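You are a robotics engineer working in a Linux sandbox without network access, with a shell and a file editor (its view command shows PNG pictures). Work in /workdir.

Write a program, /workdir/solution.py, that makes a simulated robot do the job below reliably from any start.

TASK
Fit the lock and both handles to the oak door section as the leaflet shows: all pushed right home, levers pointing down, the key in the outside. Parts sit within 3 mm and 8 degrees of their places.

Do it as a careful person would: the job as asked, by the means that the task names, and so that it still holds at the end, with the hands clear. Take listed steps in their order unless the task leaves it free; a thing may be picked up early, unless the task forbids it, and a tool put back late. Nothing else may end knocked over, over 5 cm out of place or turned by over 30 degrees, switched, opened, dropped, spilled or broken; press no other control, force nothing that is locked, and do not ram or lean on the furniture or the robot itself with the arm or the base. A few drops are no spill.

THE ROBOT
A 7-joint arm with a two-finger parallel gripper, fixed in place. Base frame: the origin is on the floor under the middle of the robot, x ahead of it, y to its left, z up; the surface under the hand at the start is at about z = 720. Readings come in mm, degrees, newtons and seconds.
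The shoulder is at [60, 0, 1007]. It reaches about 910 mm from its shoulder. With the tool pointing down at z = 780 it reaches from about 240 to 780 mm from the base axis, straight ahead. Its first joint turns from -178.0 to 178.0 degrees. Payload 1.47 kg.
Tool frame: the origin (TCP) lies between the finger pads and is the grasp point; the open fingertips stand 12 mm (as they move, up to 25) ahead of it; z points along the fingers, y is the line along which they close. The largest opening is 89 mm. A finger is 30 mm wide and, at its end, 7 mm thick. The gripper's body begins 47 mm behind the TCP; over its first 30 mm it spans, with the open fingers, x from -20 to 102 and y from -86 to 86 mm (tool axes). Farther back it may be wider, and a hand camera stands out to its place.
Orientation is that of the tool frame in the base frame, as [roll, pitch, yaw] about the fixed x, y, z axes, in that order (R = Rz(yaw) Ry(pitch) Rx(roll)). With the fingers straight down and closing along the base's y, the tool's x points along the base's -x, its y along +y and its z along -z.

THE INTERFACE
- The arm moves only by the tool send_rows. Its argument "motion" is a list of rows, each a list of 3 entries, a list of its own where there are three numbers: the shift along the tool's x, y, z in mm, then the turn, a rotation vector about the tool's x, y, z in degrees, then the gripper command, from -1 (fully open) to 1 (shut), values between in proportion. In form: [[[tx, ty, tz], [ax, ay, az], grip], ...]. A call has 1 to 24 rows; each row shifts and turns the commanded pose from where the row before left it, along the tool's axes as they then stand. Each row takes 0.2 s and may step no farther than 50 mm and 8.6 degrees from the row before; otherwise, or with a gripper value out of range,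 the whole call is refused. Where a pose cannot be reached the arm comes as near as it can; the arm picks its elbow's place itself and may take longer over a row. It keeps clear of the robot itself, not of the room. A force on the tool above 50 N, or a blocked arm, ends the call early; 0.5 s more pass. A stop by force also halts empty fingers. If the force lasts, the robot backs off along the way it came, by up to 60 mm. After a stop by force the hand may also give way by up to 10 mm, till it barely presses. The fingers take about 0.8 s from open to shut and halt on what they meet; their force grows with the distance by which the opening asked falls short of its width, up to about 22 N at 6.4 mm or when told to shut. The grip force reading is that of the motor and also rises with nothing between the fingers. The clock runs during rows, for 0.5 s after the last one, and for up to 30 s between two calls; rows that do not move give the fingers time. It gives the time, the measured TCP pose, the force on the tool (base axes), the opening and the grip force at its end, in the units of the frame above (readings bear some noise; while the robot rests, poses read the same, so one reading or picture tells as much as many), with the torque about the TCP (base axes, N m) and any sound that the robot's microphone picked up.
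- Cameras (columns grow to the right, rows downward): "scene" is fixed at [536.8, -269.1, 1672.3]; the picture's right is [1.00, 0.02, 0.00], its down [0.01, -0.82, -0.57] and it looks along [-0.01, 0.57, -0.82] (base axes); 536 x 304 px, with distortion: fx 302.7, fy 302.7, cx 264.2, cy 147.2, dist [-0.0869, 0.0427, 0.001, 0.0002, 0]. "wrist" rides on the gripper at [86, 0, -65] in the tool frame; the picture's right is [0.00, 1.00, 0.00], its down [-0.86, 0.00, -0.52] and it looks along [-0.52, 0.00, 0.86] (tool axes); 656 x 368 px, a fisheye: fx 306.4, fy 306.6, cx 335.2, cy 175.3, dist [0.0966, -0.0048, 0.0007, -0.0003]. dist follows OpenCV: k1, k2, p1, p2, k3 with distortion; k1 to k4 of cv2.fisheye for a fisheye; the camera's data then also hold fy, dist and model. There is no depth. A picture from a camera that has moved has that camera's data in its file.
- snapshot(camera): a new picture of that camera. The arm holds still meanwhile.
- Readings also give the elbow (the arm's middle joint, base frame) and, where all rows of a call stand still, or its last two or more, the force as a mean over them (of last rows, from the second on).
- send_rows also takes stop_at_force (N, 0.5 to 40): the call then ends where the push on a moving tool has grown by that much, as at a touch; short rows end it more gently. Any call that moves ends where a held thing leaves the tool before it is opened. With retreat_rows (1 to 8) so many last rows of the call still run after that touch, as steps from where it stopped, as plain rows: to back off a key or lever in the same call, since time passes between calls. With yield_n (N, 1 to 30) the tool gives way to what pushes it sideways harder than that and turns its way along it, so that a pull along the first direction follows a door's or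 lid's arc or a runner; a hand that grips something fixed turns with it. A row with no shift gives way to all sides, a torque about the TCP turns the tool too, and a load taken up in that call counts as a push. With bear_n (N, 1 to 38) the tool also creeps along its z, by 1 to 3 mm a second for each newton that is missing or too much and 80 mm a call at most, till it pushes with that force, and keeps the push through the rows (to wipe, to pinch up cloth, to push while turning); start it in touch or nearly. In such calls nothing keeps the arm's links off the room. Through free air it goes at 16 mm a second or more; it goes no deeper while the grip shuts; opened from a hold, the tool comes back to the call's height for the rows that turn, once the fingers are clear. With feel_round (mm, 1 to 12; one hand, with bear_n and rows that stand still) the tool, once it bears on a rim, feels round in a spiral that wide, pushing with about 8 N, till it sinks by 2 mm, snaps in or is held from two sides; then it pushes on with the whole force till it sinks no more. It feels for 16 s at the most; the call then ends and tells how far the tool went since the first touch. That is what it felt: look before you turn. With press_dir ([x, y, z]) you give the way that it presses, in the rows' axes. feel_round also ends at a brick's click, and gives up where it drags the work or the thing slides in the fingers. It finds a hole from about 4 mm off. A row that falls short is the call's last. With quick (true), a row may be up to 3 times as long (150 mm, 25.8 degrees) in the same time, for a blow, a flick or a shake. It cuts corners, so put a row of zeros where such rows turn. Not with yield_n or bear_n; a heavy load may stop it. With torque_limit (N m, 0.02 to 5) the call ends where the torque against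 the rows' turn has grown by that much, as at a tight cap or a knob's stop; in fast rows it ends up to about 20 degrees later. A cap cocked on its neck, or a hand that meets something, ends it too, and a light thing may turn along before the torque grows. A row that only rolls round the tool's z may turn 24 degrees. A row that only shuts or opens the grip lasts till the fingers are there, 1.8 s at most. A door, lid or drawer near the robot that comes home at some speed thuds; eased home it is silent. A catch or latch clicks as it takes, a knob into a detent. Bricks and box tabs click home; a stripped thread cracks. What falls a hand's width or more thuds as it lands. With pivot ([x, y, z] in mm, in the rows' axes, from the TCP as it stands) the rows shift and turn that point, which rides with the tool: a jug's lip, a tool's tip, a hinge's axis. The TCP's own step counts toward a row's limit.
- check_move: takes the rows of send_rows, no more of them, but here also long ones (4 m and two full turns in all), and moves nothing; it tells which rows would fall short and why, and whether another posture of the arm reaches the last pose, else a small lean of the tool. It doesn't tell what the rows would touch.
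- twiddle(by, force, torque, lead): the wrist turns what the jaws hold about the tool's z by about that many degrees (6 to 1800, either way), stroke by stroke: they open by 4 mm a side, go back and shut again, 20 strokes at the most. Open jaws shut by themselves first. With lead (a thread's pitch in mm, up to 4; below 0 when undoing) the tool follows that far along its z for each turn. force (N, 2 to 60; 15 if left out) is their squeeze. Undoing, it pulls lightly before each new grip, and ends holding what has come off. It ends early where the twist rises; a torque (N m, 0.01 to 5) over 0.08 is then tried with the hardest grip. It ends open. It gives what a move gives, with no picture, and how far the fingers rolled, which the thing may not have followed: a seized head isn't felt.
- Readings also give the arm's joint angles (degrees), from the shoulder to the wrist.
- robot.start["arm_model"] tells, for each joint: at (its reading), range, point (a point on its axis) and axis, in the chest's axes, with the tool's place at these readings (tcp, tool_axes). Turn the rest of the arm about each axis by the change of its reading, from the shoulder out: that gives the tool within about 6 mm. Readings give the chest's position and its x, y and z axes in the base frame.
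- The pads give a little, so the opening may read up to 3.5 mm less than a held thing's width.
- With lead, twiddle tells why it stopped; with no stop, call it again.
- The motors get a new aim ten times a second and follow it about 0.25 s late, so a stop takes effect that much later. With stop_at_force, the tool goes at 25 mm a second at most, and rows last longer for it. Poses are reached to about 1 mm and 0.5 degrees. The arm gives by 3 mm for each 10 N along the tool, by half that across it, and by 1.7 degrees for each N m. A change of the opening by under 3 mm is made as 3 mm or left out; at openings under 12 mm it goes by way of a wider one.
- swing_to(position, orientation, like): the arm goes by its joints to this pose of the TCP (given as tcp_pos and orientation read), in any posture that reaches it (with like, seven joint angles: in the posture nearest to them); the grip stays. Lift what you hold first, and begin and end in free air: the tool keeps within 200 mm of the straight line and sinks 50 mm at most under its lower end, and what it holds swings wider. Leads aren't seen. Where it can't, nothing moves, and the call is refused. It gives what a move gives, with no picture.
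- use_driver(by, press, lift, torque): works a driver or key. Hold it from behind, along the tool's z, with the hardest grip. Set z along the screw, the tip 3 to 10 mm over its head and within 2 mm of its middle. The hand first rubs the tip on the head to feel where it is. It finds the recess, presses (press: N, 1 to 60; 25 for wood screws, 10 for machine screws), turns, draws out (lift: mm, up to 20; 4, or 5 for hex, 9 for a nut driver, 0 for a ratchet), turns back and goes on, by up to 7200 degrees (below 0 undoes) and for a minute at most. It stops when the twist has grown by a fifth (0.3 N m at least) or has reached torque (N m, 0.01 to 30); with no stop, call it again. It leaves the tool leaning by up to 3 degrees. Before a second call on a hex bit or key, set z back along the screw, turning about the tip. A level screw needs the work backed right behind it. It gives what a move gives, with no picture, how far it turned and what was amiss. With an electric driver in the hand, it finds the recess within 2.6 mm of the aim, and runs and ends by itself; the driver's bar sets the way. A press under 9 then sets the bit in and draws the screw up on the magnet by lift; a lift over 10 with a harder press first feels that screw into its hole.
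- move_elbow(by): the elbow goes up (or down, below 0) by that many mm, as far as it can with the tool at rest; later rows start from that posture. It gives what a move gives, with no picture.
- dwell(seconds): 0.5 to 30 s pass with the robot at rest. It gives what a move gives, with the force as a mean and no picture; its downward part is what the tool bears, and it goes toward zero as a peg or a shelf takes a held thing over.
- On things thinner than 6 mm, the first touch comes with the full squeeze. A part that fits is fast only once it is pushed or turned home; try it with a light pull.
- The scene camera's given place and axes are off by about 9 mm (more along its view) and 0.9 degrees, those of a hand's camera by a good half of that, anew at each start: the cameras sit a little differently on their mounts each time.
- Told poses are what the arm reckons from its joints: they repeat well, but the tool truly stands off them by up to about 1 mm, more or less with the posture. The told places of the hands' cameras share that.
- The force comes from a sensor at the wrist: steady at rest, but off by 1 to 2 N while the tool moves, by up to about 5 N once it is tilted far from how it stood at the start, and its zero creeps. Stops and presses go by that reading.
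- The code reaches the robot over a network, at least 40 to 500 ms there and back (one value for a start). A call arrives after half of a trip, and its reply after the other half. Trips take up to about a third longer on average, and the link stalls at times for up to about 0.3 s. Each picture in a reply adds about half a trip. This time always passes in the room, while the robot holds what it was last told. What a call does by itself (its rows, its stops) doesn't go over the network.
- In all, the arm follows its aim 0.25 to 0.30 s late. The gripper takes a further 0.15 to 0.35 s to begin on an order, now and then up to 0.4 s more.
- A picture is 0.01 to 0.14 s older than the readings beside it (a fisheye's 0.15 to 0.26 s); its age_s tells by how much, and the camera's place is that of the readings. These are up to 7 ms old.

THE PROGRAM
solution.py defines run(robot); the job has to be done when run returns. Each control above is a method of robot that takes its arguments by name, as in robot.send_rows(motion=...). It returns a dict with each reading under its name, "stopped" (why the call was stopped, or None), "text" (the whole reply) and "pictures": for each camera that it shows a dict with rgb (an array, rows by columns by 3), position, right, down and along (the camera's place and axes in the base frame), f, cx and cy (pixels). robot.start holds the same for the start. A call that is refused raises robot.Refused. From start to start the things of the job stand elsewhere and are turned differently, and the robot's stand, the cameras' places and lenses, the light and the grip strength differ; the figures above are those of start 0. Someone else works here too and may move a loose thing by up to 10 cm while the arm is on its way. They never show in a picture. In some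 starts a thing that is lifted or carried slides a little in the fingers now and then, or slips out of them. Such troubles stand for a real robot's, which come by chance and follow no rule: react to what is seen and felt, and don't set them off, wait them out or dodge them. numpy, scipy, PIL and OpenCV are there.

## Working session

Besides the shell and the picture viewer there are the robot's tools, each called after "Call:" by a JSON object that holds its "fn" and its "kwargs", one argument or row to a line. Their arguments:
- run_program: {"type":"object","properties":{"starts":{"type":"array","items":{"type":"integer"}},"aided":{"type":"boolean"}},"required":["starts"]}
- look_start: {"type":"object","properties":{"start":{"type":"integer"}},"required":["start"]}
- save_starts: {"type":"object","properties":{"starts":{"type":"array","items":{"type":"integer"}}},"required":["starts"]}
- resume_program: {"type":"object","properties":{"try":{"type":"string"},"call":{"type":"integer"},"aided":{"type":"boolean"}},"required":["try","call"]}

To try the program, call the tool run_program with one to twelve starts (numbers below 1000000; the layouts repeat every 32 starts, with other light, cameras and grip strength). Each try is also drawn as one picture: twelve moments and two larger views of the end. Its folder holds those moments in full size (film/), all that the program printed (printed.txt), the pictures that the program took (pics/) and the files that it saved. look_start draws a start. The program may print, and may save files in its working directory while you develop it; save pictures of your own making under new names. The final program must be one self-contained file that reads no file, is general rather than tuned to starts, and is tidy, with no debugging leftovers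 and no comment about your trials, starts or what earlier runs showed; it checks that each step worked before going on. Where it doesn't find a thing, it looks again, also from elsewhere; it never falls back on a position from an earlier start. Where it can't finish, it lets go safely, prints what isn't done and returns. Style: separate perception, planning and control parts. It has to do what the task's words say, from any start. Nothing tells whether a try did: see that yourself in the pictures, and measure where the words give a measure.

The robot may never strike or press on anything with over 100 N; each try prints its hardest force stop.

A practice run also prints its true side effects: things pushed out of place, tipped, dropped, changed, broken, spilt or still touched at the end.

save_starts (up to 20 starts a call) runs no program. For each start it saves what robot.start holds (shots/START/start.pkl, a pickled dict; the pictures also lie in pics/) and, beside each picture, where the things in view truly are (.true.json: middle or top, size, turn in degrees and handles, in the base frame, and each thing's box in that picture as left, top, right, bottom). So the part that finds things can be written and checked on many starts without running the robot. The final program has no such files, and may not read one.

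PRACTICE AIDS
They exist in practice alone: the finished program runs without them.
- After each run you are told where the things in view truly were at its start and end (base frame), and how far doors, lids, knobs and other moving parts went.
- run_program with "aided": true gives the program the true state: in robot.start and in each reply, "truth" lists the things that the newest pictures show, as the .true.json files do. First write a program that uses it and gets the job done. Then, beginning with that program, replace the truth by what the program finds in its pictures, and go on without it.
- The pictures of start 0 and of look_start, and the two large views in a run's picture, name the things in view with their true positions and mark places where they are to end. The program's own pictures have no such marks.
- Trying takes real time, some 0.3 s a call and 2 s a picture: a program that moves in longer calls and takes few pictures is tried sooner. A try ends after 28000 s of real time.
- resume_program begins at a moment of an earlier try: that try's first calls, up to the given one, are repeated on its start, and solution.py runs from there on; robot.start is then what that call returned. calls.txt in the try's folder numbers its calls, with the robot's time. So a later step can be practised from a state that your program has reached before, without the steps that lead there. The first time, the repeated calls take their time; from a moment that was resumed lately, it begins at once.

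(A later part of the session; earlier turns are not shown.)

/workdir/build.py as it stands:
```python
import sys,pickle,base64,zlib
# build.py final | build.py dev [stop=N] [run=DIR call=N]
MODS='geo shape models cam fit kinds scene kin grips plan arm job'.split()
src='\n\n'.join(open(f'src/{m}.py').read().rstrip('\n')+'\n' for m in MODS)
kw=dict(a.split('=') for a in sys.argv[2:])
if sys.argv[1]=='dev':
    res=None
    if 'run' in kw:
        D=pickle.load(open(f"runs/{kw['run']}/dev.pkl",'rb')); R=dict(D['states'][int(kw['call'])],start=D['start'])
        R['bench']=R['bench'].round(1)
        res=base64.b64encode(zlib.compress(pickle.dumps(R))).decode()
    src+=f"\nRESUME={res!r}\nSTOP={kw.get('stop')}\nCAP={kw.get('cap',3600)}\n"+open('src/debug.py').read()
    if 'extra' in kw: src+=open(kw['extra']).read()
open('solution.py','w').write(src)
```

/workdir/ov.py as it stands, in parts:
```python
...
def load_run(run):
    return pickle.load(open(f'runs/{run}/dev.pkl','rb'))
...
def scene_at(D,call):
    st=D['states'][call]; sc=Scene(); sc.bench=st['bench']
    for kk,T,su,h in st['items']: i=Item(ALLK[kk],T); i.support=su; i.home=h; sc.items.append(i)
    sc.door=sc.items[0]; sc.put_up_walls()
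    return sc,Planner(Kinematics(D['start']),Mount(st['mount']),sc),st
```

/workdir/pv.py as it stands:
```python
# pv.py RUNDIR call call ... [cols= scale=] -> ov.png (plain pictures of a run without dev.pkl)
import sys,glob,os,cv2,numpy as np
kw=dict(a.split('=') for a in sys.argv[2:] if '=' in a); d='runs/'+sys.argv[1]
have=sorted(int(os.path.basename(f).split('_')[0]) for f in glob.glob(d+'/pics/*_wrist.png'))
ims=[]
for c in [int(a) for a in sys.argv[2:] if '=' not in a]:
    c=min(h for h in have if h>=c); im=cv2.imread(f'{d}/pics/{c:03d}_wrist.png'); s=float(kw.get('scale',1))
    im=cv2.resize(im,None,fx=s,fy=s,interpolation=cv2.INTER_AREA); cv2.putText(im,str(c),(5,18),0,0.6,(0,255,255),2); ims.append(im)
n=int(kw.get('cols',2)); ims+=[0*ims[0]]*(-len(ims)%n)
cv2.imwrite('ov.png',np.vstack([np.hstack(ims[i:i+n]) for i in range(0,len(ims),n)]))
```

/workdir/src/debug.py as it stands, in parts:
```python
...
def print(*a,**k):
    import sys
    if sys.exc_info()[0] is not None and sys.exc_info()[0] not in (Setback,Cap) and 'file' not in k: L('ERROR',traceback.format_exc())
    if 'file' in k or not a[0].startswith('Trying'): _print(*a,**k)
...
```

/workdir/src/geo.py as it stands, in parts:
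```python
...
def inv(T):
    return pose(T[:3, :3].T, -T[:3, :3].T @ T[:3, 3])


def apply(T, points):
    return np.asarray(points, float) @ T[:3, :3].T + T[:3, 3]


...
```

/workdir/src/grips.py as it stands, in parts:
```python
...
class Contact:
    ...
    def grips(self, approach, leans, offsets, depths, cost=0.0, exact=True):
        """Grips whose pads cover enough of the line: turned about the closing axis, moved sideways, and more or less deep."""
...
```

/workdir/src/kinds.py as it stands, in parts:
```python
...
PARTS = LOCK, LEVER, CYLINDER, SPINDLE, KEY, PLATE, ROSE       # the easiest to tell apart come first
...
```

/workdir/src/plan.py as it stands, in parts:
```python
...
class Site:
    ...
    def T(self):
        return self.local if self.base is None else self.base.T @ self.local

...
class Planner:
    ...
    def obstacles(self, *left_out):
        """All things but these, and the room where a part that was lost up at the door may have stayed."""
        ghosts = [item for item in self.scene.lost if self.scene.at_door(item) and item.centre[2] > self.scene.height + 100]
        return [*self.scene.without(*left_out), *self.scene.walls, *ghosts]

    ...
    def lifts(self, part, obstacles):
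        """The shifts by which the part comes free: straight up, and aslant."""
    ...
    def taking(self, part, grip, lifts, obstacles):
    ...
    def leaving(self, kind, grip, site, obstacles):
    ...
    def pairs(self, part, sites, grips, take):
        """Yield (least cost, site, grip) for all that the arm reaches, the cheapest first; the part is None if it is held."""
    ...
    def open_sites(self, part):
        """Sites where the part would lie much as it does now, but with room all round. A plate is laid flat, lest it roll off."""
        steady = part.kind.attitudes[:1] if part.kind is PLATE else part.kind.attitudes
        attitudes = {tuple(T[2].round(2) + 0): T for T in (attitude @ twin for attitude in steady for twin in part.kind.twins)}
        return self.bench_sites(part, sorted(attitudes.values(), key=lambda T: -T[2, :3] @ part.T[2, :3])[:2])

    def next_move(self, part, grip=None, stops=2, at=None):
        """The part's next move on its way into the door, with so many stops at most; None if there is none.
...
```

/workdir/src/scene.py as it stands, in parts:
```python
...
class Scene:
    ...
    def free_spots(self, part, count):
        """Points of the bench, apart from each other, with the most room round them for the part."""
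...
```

View /workdir/ov.png

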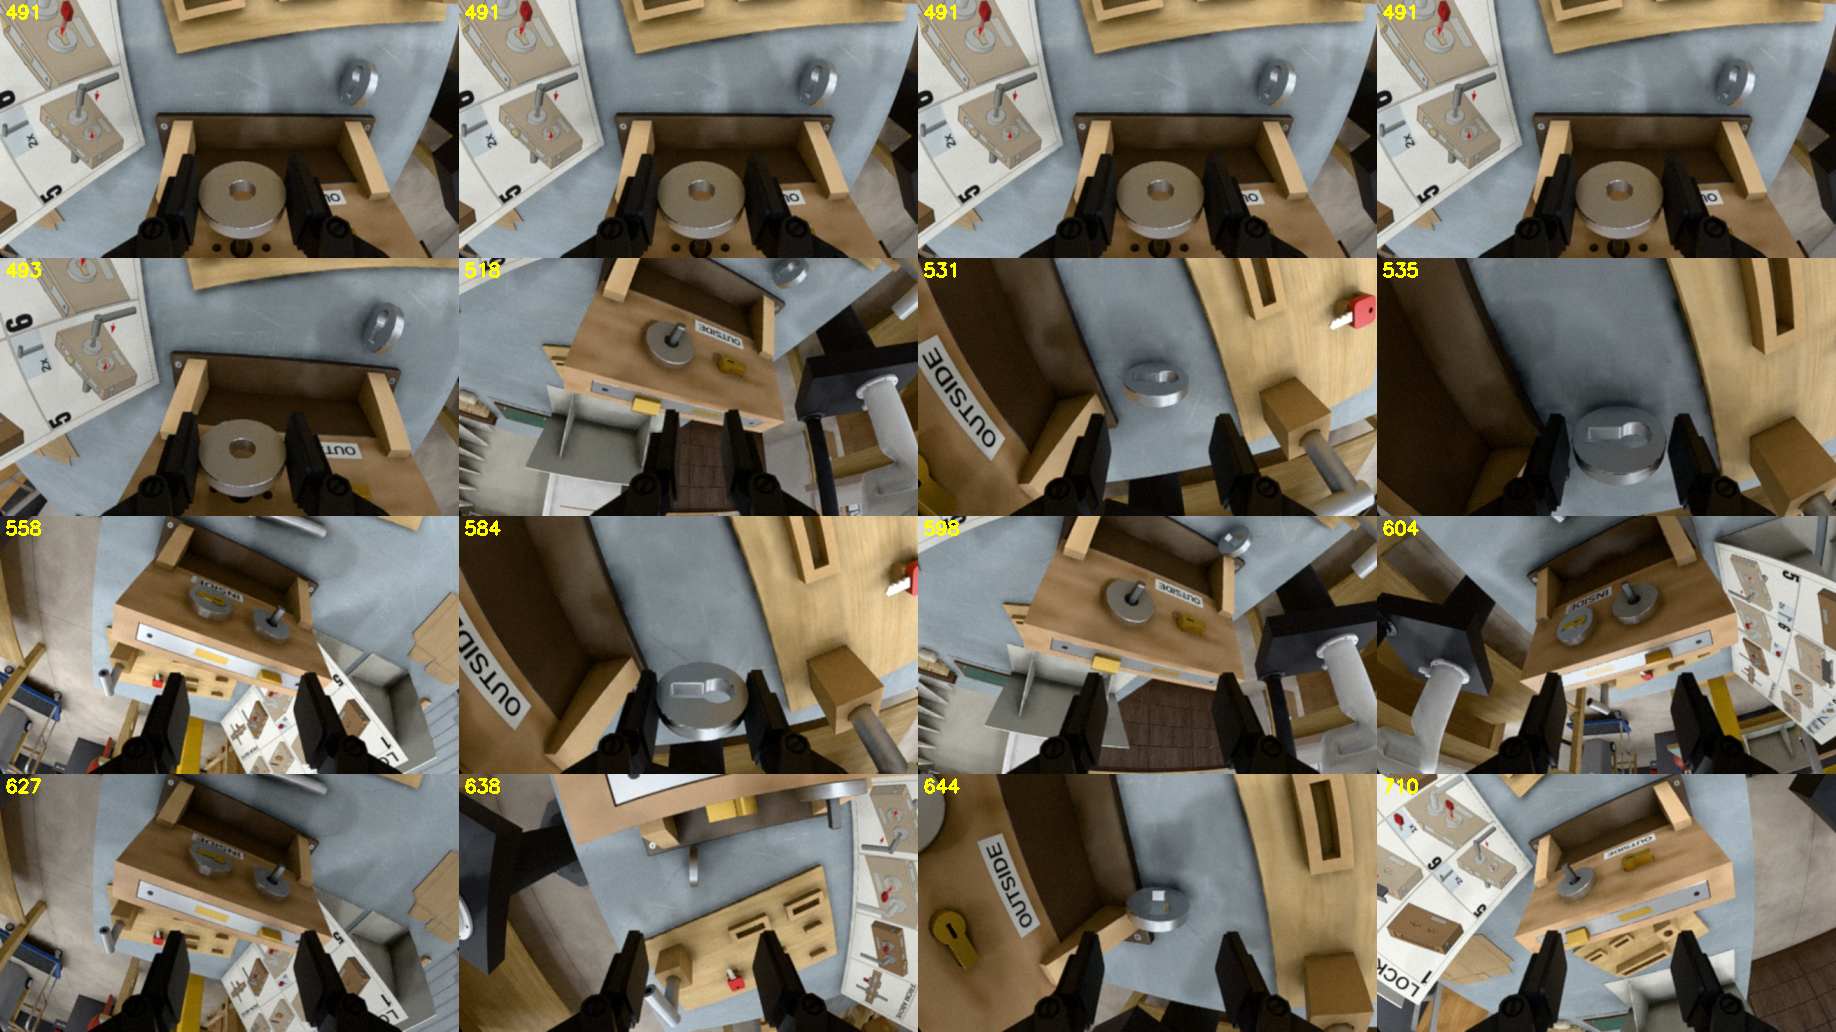

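```bash
cd /workdir && ls runs/051_start100/pics | grep png | sed 's/_wrist.png//' | sort -n | tr '\n' ' ' | fold -w 220; echo; grep -c snapshot runs/051_start100/calls.txt; grep snapshot runs/051_start100/calls.txt | awk '{printf "%s ",$1}' | fold -w 220; cat runs/051_start100/printed.txt | head
```

```text
000 000_scene.png 002 004 007 010 012 014 017 019 021 024 026 029 032 035 038 042 046 049 051 055 062 064 067 070 072 075 077 083 098 109 112 115 117 120 125 127 129 133 135 137 153 155 173 180 184 186 188 190 195 197 19
9 203 205 210 222 224 240 249 252 255 257 259 264 266 268 271 273 274 287 290 293 296 300 302 304 309 311 313 316 318 321 333 335 352 361 364 368 371 374 376 378 382 384 387 390 392 395 416 418 435 445 448 452 454 456 46
0 462 464 467 469 473 491 493 506 515 518 521 523 525 531 533 535 538 540 541 551 555 558 561 565 567 569 574 576 578 581 584 585 595 598 601 604 608 610 612 615 617 619 621 624 627 630 634 636 638 644 646 648 651 653 65
4 664 667 670 673 678 680 682 687 689 691 694 696 697 710 713 716 719 722 724 726 728 730 733 735 737 740 743 746 749 753 755 757 770 773 776 778 781 784 787 790 793 796 799 801 803 805 808 811 813 815 818 821 824 827 83
1 833 835 841 843 845 848 850 851 862 865 868 871 875 877 879 883 885 887 890 892 893 903 906 909 912 915 917 920 922 924 926 928 930 932 935 938 941 944 946 948 952 954 957 960 962 963 973 976 979 982 985 987 989 994 99
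6 998 1001 1003 1004 1014 1017 1020 1023 1026 1028 1030 1035 1037 1039 1042 1044 1045 1055 1058 1061 1064 1067 1069 1071 1075 1077 1079 1083 1085 1086 1096 1099 1102 1105 1108 1110 1112 1116 1118 1120 1123 1125 1126 1137
 1140 1143 1146 1149 1151 1153 1157 1159 1161 1164 1166 1167 1177 1181 1184 1187 
331
2 4 6 8 10 12 14 16 18 20 22 24 27 29 32 35 38 40 42 45 50 52 54 57 59 61 63 68 80 89 92 95 97 99 103 105 107 110 112 114 128 130 146 153 156 158 160 162 166 168 170 173 175 179 191 193 207 215 218 221 223 225 229 231 23
3 236 238 239 250 253 256 259 263 265 267 271 273 275 278 280 283 294 296 312 321 324 327 330 333 335 337 341 343 345 348 350 353 373 375 391 401 404 407 409 411 415 417 419 422 424 427 445 447 459 468 471 474 476 478 48
3 485 487 490 492 493 503 506 509 512 516 518 520 525 527 529 532 534 535 545 548 551 554 558 560 562 564 566 568 570 573 576 579 583 585 587 592 594 596 599 601 602 612 615 618 621 625 627 629 634 636 638 641 643 644 65
6 659 662 665 668 670 672 674 676 679 681 683 686 689 692 695 698 700 702 715 718 720 722 725 728 731 734 737 740 743 745 747 749 751 754 756 758 761 764 767 770 774 776 778 783 785 787 790 792 793 804 807 810 813 816 81
8 820 824 826 828 831 833 834 844 847 850 853 856 858 860 862 864 866 868 870 872 875 878 881 884 886 888 892 894 896 899 901 902 912 915 918 921 924 926 928 932 934 936 939 941 942 952 955 958 961 964 966 968 972 974 97
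6 979 981 982 992 995 998 1001 1004 1006 1008 1012 1014 1016 1019 1021 1022 1032 1035 1038 1041 1044 1046 1048 1052 1054 1056 1059 1061 1062 1072 1075 1078 1081 1084 1086 1088 1092 1094 1096 1099 1101 1102 1112 1115 1118
 1121 Trying again: the fingers had no room at the keyhole plate.
Trying again: the fingers had no room at the keyhole plate.
Trying again: the fingers had no room at the keyhole plate.
Trying again: something is not where it was.
Trying again: the fingers had no room at the keyhole plate.
Trying again: the fingers had no room at the keyhole plate.
Trying again: the fingers had no room at the keyhole plate.
Trying again: something is not where it was.
Trying again: there is no way to get at the keyhole plate.
Trying again: there is no way to get at the keyhole plate.
```

```bash
cd /workdir && python3 pv.py 051_start100 14 17 249 371 374 376 382 384 390 395 454 464 521 523 525 540 551 555 565 567 cols=4 scale=0.7
```

```text
(no output)
```

View /workdir/ov.png

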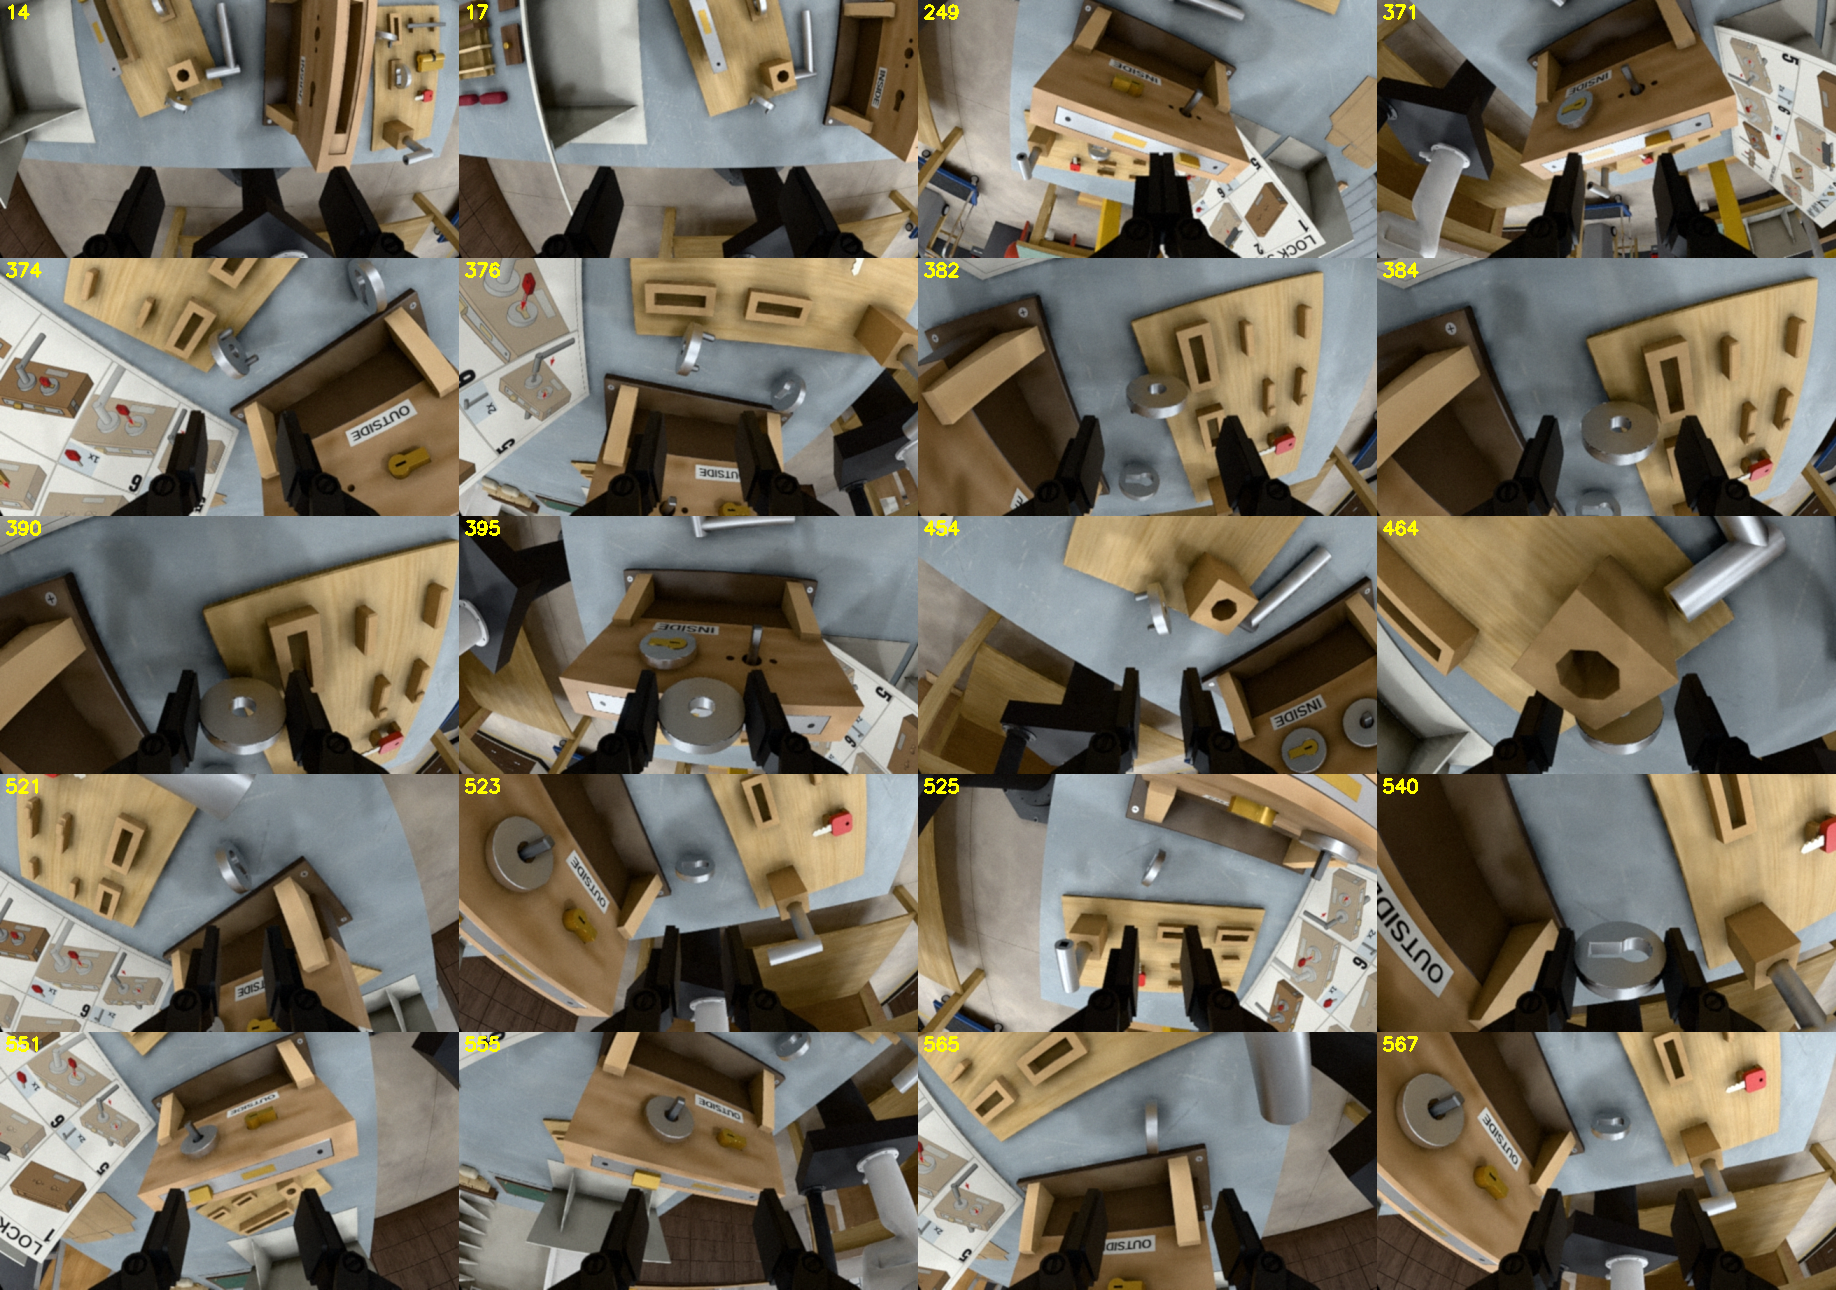

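```bash
cd /workdir && python3 build.py dev cap=1500
```

```text
(no output)
```

Call:
{"fn": "run_program", "kwargs": {
  "starts": [100,68],
  "aided": true
}}

```text
start 100: the program ran to its end; ended at 1503 s after 871 calls; force stops 0; side effects: none; picture: runs/052_start100/film.png
truly, at the start (base frame, mm): sash lock middle [256.0, 720.0, 772.0], turned -26.0 degrees; square spindle middle [686.0, 311.0, 747.0], turned -34.0 degrees; lock cylinder middle [652.0, 243.0, 751.0], turned -34.0 degrees; lever rose middle [228.0, 533.0, 754.0], turned 17.0 degrees; keyhole plate middle [337.0, 669.0, 754.0], turned -26.0 degrees; steel lever middle [353.0, 557.0, 735.0], turned -36.0 degrees; lever rose middle [575.0, 360.0, 754.0], turned 39.0 degrees; keyhole plate middle [571.0, 274.0, 754.0], turned -34.0 degrees; steel lever middle [486.0, 180.0, 791.0], turned -34.0 degrees; door key middle [600.0, 188.0, 747.0], turned -34.0 degrees
truly, at the end (base frame, mm): sash lock middle [442.0, 434.0, 879.0], turned -45.0 degrees; lock cylinder middle [415.0, 408.0, 860.0], turned -44.0 degrees; lever rose middle [482.0, 446.0, 860.0], turned -45.0 degrees; keyhole plate middle [395.0, 427.0, 859.0], turned 135.0 degrees; steel lever middle [424.0, 503.0, 807.0], turned 136.0 degrees; lever rose middle [453.0, 475.0, 860.0], turned 135.0 degrees; keyhole plate middle [435.0, 389.0, 859.0], turned -44.0 degrees; steel lever middle [510.0, 417.0, 806.0], turned -45.0 degrees; door key middle [450.0, 382.0, 859.0], turned -45.0 degrees; leaflet middle [785.0, 455.0, 853.0], turned -45.0 degrees; cylinder board middle [596.0, 232.0, 752.0], turned -34.0 degrees; lock board middle [288.0, 670.0, 752.0], turned -26.0 degrees
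truly, parts that move: brown sample box lid flap turns from 90 (shut) to 0 (open) degrees: 0 at the start, 0 to 0 on the way, 0 at the end
Not all parts could be pushed right home.
AP or time.process_time()>1300) and not G.capped: G.capped=1; L('CAP'); raise Cap()
                                                                                         ^^^^^^^^^^^
<run_path>.Cap

start 68: the program ran to its end; ended at 1503 s after 845 calls; force stops 0; side effects: none; picture: runs/052_start68/film.png
truly, at the start (base frame, mm): sash lock middle [257.0, 720.0, 772.0], turned -26.0 degrees; square spindle middle [686.0, 311.0, 747.0], turned -34.0 degrees; lock cylinder middle [652.0, 243.0, 751.0], turned -34.0 degrees; lever rose middle [228.0, 533.0, 754.0], turned 17.0 degrees; keyhole plate middle [337.0, 669.0, 754.0], turned -26.0 degrees; steel lever middle [353.0, 556.0, 735.0], turned -36.0 degrees; lever rose middle [575.0, 360.0, 754.0], turned 39.0 degrees; keyhole plate middle [571.0, 274.0, 754.0], turned -34.0 degrees; steel lever middle [486.0, 180.0, 791.0], turned -34.0 degrees; door key middle [600.0, 188.0, 747.0], turned -34.0 degrees
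truly, at the end (base frame, mm): sash lock middle [442.0, 435.0, 879.0], turned -45.0 degrees; lock cylinder middle [416.0, 408.0, 860.0], turned -44.0 degrees; keyhole plate middle [435.0, 389.0, 859.0], turned 135.0 degrees; steel lever middle [483.0, 173.0, 791.0], turned -13.0 degrees; steel lever middle [509.0, 419.0, 804.0], turned -45.0 degrees; door key middle [599.0, 186.0, 747.0], turned -34.0 degrees; cylinder board middle [596.0, 231.0, 752.0], turned -34.0 degrees; leaflet middle [786.0, 455.0, 853.0], turned -45.0 degrees
truly, parts that move: brown sample box lid flap turns from 90 (shut) to 0 (open) degrees: 0 at the start, 0 to 0 on the way, 0 at the end
Not fitted: lever, key.
AP or time.process_time()>1300) and not G.capped: G.capped=1; L('CAP'); raise Cap()
                                                                                         ^^^^^^^^^^^
<run_path>.Cap
```

```bash
cd /workdir && grep -E '==|survey|SETBACK|plan|found' runs/052_start100/log.txt | cut -c1-200 | head -50; cat ov.py | head -60; cat t76.py | head -40
```

```text
[27]  found cyli lock leaf leaf leve keyh cyli spin key keyh lock leve rose rose 76s
[38] survey door [442.9 433.9 909.2] 0.63 cyli 0.61 lock 0.51 leaf 0.68 leaf 0.66 leve 0.56 keyh 0.62 cyli 0.68 spin 0.64 key 0.74 keyh 0.59 lock 0.63 leve 0.57 rose 0.60 rose 0.46 89s
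[38] == lock at [ 71. 332.  50.] clock 79 cpu 92 wall 158
[45]  plan HOME0 c1.4 take 15/-11 0.0 leave 15/-4 1.2 sh15 0s
[100] == cylinder at [  12. -286.   30.] clock 196 cpu 96 wall 250
[105]  plan HOME0 c2.5 take 0/122 0.7 leave 0/82 1.5 sh12 3s
[159] == spindle at [  85. -257.   28.] clock 290 cpu 103 wall 341
[166]  plan HOME0 c1.7 take 0/-60 0.0 leave 0/83 1.7 sh39 2s
[220] == keyhole plate at [ 92. 240.  35.] clock 401 cpu 108 wall 436
[226]  plan NONE 1s
[260] SETBACK the fingers had no room at the keyhole plate
[260] == keyhole plate at [ -23. -205.   34.] clock 478 cpu 114 wall 501
[268]  plan HOME0 c1.4 take 1/-62 0.0 leave 0/-90 1.0 sh1 3s
[331] == rose at [  42. -147.   34.] clock 587 cpu 124 wall 599
[338]  plan HOME1 c1.3 take 4/4 0.0 leave 0/83 0.9 sh1 2s
[401] == rose at [-84. 222.  31.] clock 714 cpu 131 wall 721
[408]  plan HOME0 c1.3 take 7/-54 0.0 leave 0/-90 0.9 sh1 3s
[471] == keyhole plate at [-119. -121.   26.] clock 822 cpu 139 wall 809
[478]  plan NONE 2s
[511] SETBACK the fingers had no room at the keyhole plate
[511] == keyhole plate at [-120. -121.   26.] clock 891 cpu 148 wall 866
[519]  plan NONE 0s
[556] SETBACK the fingers had no room at the keyhole plate
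[556] == keyhole plate at [-171.  189.   19.] clock 977 cpu 155 wall 937
[563]  plan HOME1 c5.3 take 36/75 1.1 leave 54/-99 1.0 sh1 9s
[626] == lever at [ 22. 149.  14.] clock 1104 cpu 171 wall 1061
[633]  plan st[-65. 173. 123.] c10.4 take 18/80 1.0 leave 80/-171 0.0 sh0 1s
[664] == lever at [-149. -214.   71.] clock 1185 cpu 178 wall 1122
[673]  plan HOME0 c0.0 take 0/-54 0.0 leave 0/-87 0.0 sh0 1s
[745] == lever at [-41. 189.  72.] clock 1307 cpu 186 wall 1272
[752]  plan HOME1 c0.0 take 0/11 0.0 leave 2/80 0.0 sh0 1s
[816] == key at [ -63. -286.   28.] clock 1418 cpu 194 wall 1408
[824]  plan HOME0 c1.1 take 0/-52 0.3 leave 0/-88 0.8 sh9 1s
    while proud := self.scene.inspect(self.look_from(self.planner.door_views(sides))):
from lab import *
from PIL import Image
kw_off=os.environ.get("OFF",0)
ALLK=(DOOR,)+BOARDS+LEAFLETS+PARTS
def load_run(run):
    return pickle.load(open(f'runs/{run}/dev.pkl','rb'))
def shot(run,D,call,after=True):
    """picture at this call, scene as of the next picture (after) or before"""
    k=[s['call'] for s in D['shots']].index(call); s=D['shots'][k]
    st=D['shots'][k+1]['state'] if after and k+1<len(D['shots']) else s['state']
    sc=Scene()
    for kk,T,su,h in st['items']: i=Item(ALLK[kk],T); i.support=su; i.home=h; sc.items.append(i)
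    sc.door=sc.items[0] if sc.items else None
    f=sorted(glob.glob(f'runs/{run}/pics/*_wrist.png'),key=lambda n:int(os.path.basename(n).split('_')[0])); f=f[len(f)-len(D['shots'])+k-int(kw_off):]
    p=Picture(dict(s,rgb=np.array(Image.open(f[0]).convert('RGB'))),s['T'],s['width'],Mount(st['mount']))
    part=None
    if s['held']:
        h=D['shots'][k+1]['held'] if after and k+1<len(D['shots']) and D['shots'][k+1]['held'] else s['held']
        part=sc.items[h[0]]; part.T=s['T']@h[1]
    return p,sc,part,s
if __name__=='__main__':
    run=sys.argv[1]; D=load_run(run); kw=dict(a.split('=') for a in sys.argv[2:] if '=' in a); ims=[]
    for c in [int(a) for a in sys.argv[2:] if '=' not in a]:
        p,sc,part,s=shot(run,D,c,kw.get('after','1')=='1')
        crop=eval(kw.get('crop','None'))
        ims.append(draw(p,[] if 'plain' in kw else sc.items,float(kw.get('scale',1)),crop,label=c))
    n=int(kw.get('cols',2)); ims+=[0*ims[0]]*(-len(ims)%n)
    cv2.imwrite('ov.png',np.vstack([np.hstack(ims[i:i+n]) for i in range(0,len(ims),n)]))
def scene_at(D,call):
    st=D['states'][call]; sc=Scene(); sc.bench=st['bench']
    for kk,T,su,h in st['items']: i=Item(ALLK[kk],T); i.support=su; i.home=h; sc.items.append(i)
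    sc.door=sc.items[0]; sc.put_up_walls()
    return sc,Planner(Kinematics(D['start']),Mount(st['mount']),sc),st
# plan + routes for a part
from t68 import *
for a in sys.argv[1:]:
    sc,pl,part=why(*a.split(':')); t=time.process_time(); m=pl.next_move(part)
    if m is None: print(a,'NONE'); continue
    print(a,'cost',round(m.cost,1),'site',m.site.home,m.site.base and m.site.base.kind.name,'open',m.take.opening,'away',m.take.away,'lift',m.take.lift,'steep',steepness(m.take.tool).round(),steepness(m.leave.tool).round(),f'{time.process_time()-t:.0f}s')
    V=pl.views_round(part,3); q=pl.postures([V[-1]])[0][0]
    r=pl.route(V[-1],q,raised(m.take.tool,APPROACH*m.take.away),m.take.opening,pl.obstacles()); print('  route in',r and len(r))
    S=raised(m.take.tool,m.take.lift); q=pl.postures([S])[0][0]; held=inv(m.grip.tool)
    r=pl.route(S,q,raised(m.site.T,-(m.site.depth+24)*m.site.way)@m.grip.tool,m.grip.width,pl.obstacles(part),(part.shape,held)); print('  route on',r and len(r),f'{time.process_time()-t:.0f}s')
```

```bash
cd /workdir && awk -F'[][]' '($2>=220 && $2<=262) || ($2>=471 && $2<=565)' runs/052_start100/log.txt | grep -v ' reg ' | cut -c1-200; cat t68.py; grep -E '==|survey|SETBACK|plan' runs/052_start68/log.txt | cut -c1-160
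```

```text
[220]  inspect 2 cylind0 0.43 0.6(1.4) spindl0 0.49 0.8(2.2) lock0 0.67 -0.0(-0.5) PROUD [] LOST [] 1s
[220] == keyhole plate at [ 92. 240.  35.] clock 401 cpu 108 wall 436
[226]  review 3 lock b 0.61 d2.1/0 keyhol 0.58 d1.6/1 1s
[226]  plan NONE 1s
[226]  clearing CLEAR c0.8 take 10/-94 0.3 0s
[230]  confirm True [-0.4  0.5  0.5 -0.1 -0.   0.3] err [ 1.3 -0.6 -0.8]
[232]  confirm True [-0.4 -0.5  0.5  0.  -0.1  0.3] err [ 1.6 -1.2 -0.3]
[234]  confirm True [-0.4 -0.5  0.3  0.1 -0.   0.4] err [ 1.9 -1.7  0. ]
[237]  held 0.55 w50.3 [-0.4  0.1 -0.3  0.2 -0.4  0.1] err [-0.3 -2.5 -0. ]  
[239]  held 0.58 w50.3 [-0.1  0.4 -0.2  0.3 -0.2  0.2] err [ 0.2 -1.4 -0.1]  
[239]  picked F [ 0.   0.3 -0.4]
[240]  held 0.59 w50.3 [ 0.   0.1 -0.1  0.1 -0.   0.1] err [ 0.1 -1.3 -0.1]  
[240]  parking NONE 0s
[260]  inspect 4 cylind0 0.50 0.5(1.4) spindl0 0.54 0.7(2.2) lock0 0.68 -0.2(-0.5) PROUD [] LOST [] 2s
[260] SETBACK the fingers had no room at the keyhole plate
[260] == keyhole plate at [ -23. -205.   34.] clock 478 cpu 114 wall 501
[471]  inspect 2 keyhol0 0.56 0.3(1.5) cylind0 0.60 0.5(1.4) spindl0 0.49 0.4(2.2) lock0 0.65 -0.1(-0.5) rose0 0.60 0.4(1.7) PROUD [] LOST [] 1s
[471] == keyhole plate at [-119. -121.   26.] clock 822 cpu 139 wall 809
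[478]  review 3 cylind 0.69 d0.1/0 keyhol 0.49 d3.1/5 1s
[478]  plan NONE 2s
[478]  clearing CLEAR c0.0 take 6/-3 1.0 0s
[483]  confirm True [-0.6  0.5  0.2 -0.1 -0.  -0.1] err [ 0.4 -1.6 -0.9]
[485]  confirm True [ 0.1 -0.   0.7 -0.  -0.  -0.3] err [ 0.3 -1.5 -0.2]
[487]  confirm True [-1.6 -0.5  0.  -0.1 -0.   0.6] err [ 0.6 -1.6 -0. ]
[490]  held 0.48 w50.0 [-0.7  0.1 -0.4  0.4 -2.1 -0. ] err [-0.4 -2.1 -0.2]  
[492]  held 0.58 w50.0 [-0.1  0.1  0.1  0.1 -1.7 -0. ] err [-0.7 -1.9  0.3]  
[492]  picked F [-0.2  0.1 -1.2]
[493]  held 0.59 w50.0 [-0.   0.  -0.   0.1 -0.7 -0. ] err [-0.1 -1.2  0.3]  
[493]  parking NONE 0s
[511]  inspect 4 keyhol0 0.55 0.3(1.5) cylind0 0.50 0.6(1.4) spindl0 0.52 0.5(2.2) lock0 0.68 -0.3(-0.5) rose1 0.56 0.1(-1.3) rose0 0.59 0.1(1.7) PROUD [] LOST [] 2s
[511] SETBACK the fingers had no room at the keyhole plate
[511] == keyhole plate at [-120. -121.   26.] clock 891 cpu 148 wall 866
[519]  review 3 keyhol 0.51 d7.4/17 1s
[519]  plan NONE 0s
[519]  clearing CLEAR c0.1 take 15/-4 0.0 0s
[524]  confirm True [-0.3  0.2  0.4  0.2 -0.   0.2] err [ 1.4 -2.  -0.9]
[526]  confirm True [ 0.3 -0.5  0.4  0.  -0.   0.2] err [ 1.8 -1.7 -0.4]
[528]  confirm True [ 0.5 -0.6  0.5  0.1  0.   0.1] err [ 2.2 -1.1  0.2]
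[531]  held 0.55 w49.6 [-0.6  0.5  0.   0.2 -0.5 -0.1] err [ 0.5 -1.8  0.2]  
[533]  held 0.53 w49.6 [-0.2  0.3 -0.1  0.1 -0.1 -0.1] err [-0.1 -2.2 -0.2]  
[533]  picked F [-0.2  0.5 -1.3]
[534]  held 0.53 w49.6 [-0.1  0.   0.   0.1 -0.  -0.1] err [-0.2 -2.2 -0.2]  
[534]  parking NONE 0s
[556]  inspect 4 keyhol0 0.52 0.2(1.5) cylind0 0.53 0.7(1.4) spindl0 0.50 0.6(2.2) lock0 0.68 -0.3(-0.5) rose1 0.61 0.1(-1.3) rose0 0.60 0.2(1.7) PROUD [] LOST [] 2s
[556] SETBACK the fingers had no room at the keyhole plate
[556] == keyhole plate at [-171.  189.   19.] clock 977 cpu 155 wall 937
[563]  review 3 keyhol 0.63 d14.7/35 1s
[563]  plan HOME1 c5.3 take 36/75 1.1 leave 54/-99 1.0 sh1 9s
from ov import *
import collections
def why(run,c,name,k=3):
    D=load_run(run); c=min(k for k in D['states'] if k>=int(c)); sc,pl,st=scene_at(D,c)
    part=[p for p in sc.items if p.kind.name.startswith(name) and p.home is None and p.kind in PARTS][0]
    return sc,pl,part
if __name__=='__main__':
  for a in sys.argv[1:]:
    sc,pl,part=why(*a.split(':'))
    grips=pl.grips(part); costs=pl.grip_costs(part,grips); obs=pl.obstacles(part); lifts=pl.lifts(part,obs)
    print(a,'centre',part.centre.round(),'x axis',part.T[:3,0].round(2),'radial',unit(part.centre[:2]-(60,0)).round(2),len(grips),np.isfinite(costs).sum(),'lifts',lifts)
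    for k in np.argsort(costs)[:np.isfinite(costs).sum()]:
        g=grips[k]; tool=part.T@g.tool; q,ok=pl.postures([tool]); q2,ok2=pl.kinematics.inverse(tool[None])
        if ok2[0]:
            gaps={o.kind.name if hasattr(o,'kind') else 'wall':round(Thing(hand_shape(round(g.width)),tool).clearance(o,9),1) for o in obs}
            print(f' c{costs[k]:.1f} w{g.width} pt{g.contact.point} steep{steepness(tool):.0f} ease{ok[0]} q{q[0].round()} arm{pl.arm_gap(q,obs,9):.0f}',{a:b for a,b in gaps.items() if b<4},'stance',pl.stance(tool,part,g.width,(g.width+16,g.width+9),obs) is not None,'take',pl.taking(part,g,lifts,obs) is not None)
[36] survey door [441.5 435.5 910. ] 0.71 cyli 0.62 lock 0.51 leaf 0.69 leaf 0.61 leve 0.54 keyh 0.61 cyli 0.66 spin 0.64 key 0.74 keyh 0.60 lock 0.66 leve 0.54
[36] == lock at [ 69. 332.  49.] clock 76 cpu 92 wall 153
[42]  plan HOME0 c1.4 take 15/-11 0.0 leave 15/-4 1.2 sh15 0s
[139] SETBACK the lock does not go in
[151] == lock at [-161.  160.   48.] clock 263 cpu 99 wall 340
[157]  plan HOME0 c1.2 take 0/-70 0.0 leave 0/-4 1.2 sh11 0s
[207] == cylinder at [  13. -284.   32.] clock 365 cpu 103 wall 421
[213]  plan HOME0 c2.9 take 0/122 1.0 leave 0/82 1.5 sh12 2s
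[284] == spindle at [  85. -261.   26.] clock 488 cpu 110 wall 533
[291]  plan HOME0 c1.7 take 0/120 0.0 leave 0/-90 1.7 sh39 2s
[348] == keyhole plate at [ 91. 239.  33.] clock 606 cpu 117 wall 634
[355]  plan NONE 1s
[387] SETBACK the fingers had no room at the keyhole plate
[387] == keyhole plate at [ -23. -205.   33.] clock 683 cpu 122 wall 696
[395]  plan HOME1 c1.4 take 0/118 0.0 leave 0/82 1.0 sh1 3s
[453] == rose at [-83. 221.  34.] clock 796 cpu 133 wall 789
[460]  plan HOME0 c1.3 take 0/-54 0.0 leave 0/-90 0.9 sh1 4s
[518] == rose at [  41. -148.   34.] clock 912 cpu 142 wall 885
[524]  plan HOME1 c1.3 take 3/4 0.0 leave 0/83 0.9 sh1 1s
[586] == keyhole plate at [ -99. -105.   25.] clock 1018 cpu 147 wall 985
[594]  plan NONE 1s
[628] SETBACK the fingers had no room at the keyhole plate
[628] == keyhole plate at [-159.  160.   19.] clock 1109 cpu 160 wall 1063
[635]  plan HOME0 c5.4 take 36/53 1.1 leave 54/92 1.0 sh1 3s
[699] == lever at [-148. -212.   72.] clock 1231 cpu 170 wall 1173
[706]  plan HOME0 c0.0 take 0/-56 0.0 leave 0/-87 0.0 sh0 1s
[771] == lever at [ 23. 149.  15.] clock 1346 cpu 177 wall 1312
[779]  plan st[-202.  117.    9.] c11.2 take 4/-6 0.1 leave 8/52 0.6 sh0 3s
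[803] == lever at [-161.  160.   13.] clock 1408 cpu 184 wall 1367
[809]  plan st[-166. -188.  123.] c7.1 take 45/54 0.9 leave 45/48 0.0 sh0 2s
[844] == lever at [-153. -214.   73.] clock 1501 cpu 195 wall 1453
    pictures = self.look_from(self.planner.views_round(thing, count))
```

```bash
cd /workdir && cat > t90.py <<'E'
from t68 import *
np.set_printoptions(suppress=True,precision=1,linewidth=200)
for a in sys.argv[1:]:
    run,c,name=a.split(':')
    D=load_run(run); c=min(k for k in D['states'] if k>=int(c)); sc,pl,st=scene_at(D,c)
    for part in [p for p in sc.items if p.kind.name.startswith(name) and p.home is None and p.kind in PARTS]:
        dl=lambda p:apply(inv(sc.foot),p).round()
        print(a,'part',dl(part.centre),'spots',[(dl(s),round(np.linalg.norm(s[:2]))) for s in sc.free_spots(part,8)])
        sites=pl.open_sites(part); print(' open sites',len(sites),collections.Counter(tuple(dl(s.T[:3,3])) for s in sites))
        obs=pl.obstacles(part); grips=pl.grips(part); lifts=pl.lifts(part,obs)
        take=lru_cache(None)(lambda g:pl.taking(part,g,lifts,obs))
        n=collections.Counter()
        for cost,site,grip in itertools.islice(pl.pairs(part,sites,grips,take),3000):
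            n['pairs']+=1
            if grip: n['take']+=1; n['leave']+=pl.leaving(part.kind,grip,site,obs) is not None
            if n['leave']>20: break
        print(' ',n)
        m=pl.next_move(part); print(' next',m and (m.cost,m.site.home))
E
python3 t90.py 052_start100:220:keyh 052_start100:471:keyh 052_start68:348:keyh
```

```text
052_start100:220:keyh part [ -23. -205.   34.] spots [(array([-120., -121.,   -0.]), 515), (array([-180.,  149.,   -0.]), 462), (array([-190.,  239.,   -0.]), 489), (array([-80., 109.,  -0.]), 549), (array([-181.,  359.,   -0.]), 564), (array([-81., 379.,  -0.]), 656), (array([ -30., -121.,   -0.]), 603), (array([-190.,  -31.,   -0.]), 431)]
 open sites 72 Counter({(np.float64(-120.0), np.float64(-121.0), np.float64(5.0)): 24, (np.float64(-180.0), np.float64(149.0), np.float64(4.0)): 24, (np.float64(-190.0), np.float64(239.0), np.float64(4.0)): 24})
  Counter({'pairs': 358})
 next (np.float64(1.3587082014210998), 0)
052_start100:220:keyh part [ 92. 240.  35.] spots [(array([-120., -121.,   -0.]), 515), (array([-180.,  149.,   -0.]), 462), (array([-190.,  239.,   -0.]), 489), (array([-80., 109.,  -0.]), 549), (array([-181.,  359.,   -0.]), 564), (array([-81., 379.,  -0.]), 656), (array([ -30., -121.,   -0.]), 603), (array([-190.,  -31.,   -0.]), 431)]
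 open sites 72 Counter({(np.float64(-120.0), np.float64(-121.0), np.float64(5.0)): 24, (np.float64(-180.0), np.float64(149.0), np.float64(4.0)): 24, (np.float64(-190.0), np.float64(239.0), np.float64(4.0)): 24})
  Counter({'pairs': 68})
 next None
052_start100:471:keyh part [-119. -121.   26.] spots [(array([-120., -121.,   -0.]), 515), (array([-170.,  189.,   -0.]), 485), (array([-120.,  109.,   -0.]), 510), (array([-180.,  279.,   -0.]), 518), (array([-131.,  379.,   -0.]), 616), (array([ -30., -121.,   -0.]), 603), (array([-190.,  -31.,   -0.]), 431), (array([110., 109.,   0.]), 737)]
 open sites 72 Counter({(np.float64(-120.0), np.float64(-121.0), np.float64(5.0)): 24, (np.float64(-170.0), np.float64(189.0), np.float64(5.0)): 24, (np.float64(-120.0), np.float64(109.0), np.float64(5.0)): 24})
  Counter()
 next None
052_start68:348:keyh part [ -23. -205.   33.] spots [(array([-101., -110.,    0.]), 532), (array([-101.,  120.,    0.]), 533), (array([-101.,  380.,   -0.]), 641), (array([-191.,  240.,    0.]), 490), (array([-191.,  350.,   -0.]), 552), (array([  -1., -110.,    0.]), 630), (array([-201.,  130.,    0.]), 438), (array([-191., -130.,    0.]), 450)]
 open sites 72 Counter({(np.float64(-101.0), np.float64(-110.0), np.float64(5.0)): 24, (np.float64(-101.0), np.float64(120.0), np.float64(5.0)): 24, (np.float64(-101.0), np.float64(380.0), np.float64(5.0)): 24})
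  Counter({'pairs': 258})
 next (np.float64(1.3543567328991337), 1)
052_start68:348:keyh part [ 91. 239.  33.] spots [(array([-101., -110.,    0.]), 532), (array([-101.,  120.,    0.]), 533), (array([-101.,  380.,   -0.]), 641), (array([-191.,  240.,    0.]), 490), (array([-191.,  350.,   -0.]), 552), (array([  -1., -110.,    0.]), 630), (array([-201.,  130.,    0.]), 438), (array([-191., -130.,    0.]), 450)]
 open sites 72 Counter({(np.float64(-101.0), np.float64(-110.0), np.float64(5.0)): 24, (np.float64(-101.0), np.float64(120.0), np.float64(5.0)): 24, (np.float64(-101.0), np.float64(380.0), np.float64(5.0)): 24})
  Counter({'pairs': 56})
 next (np.float64(1.355710335701619), 1)
```

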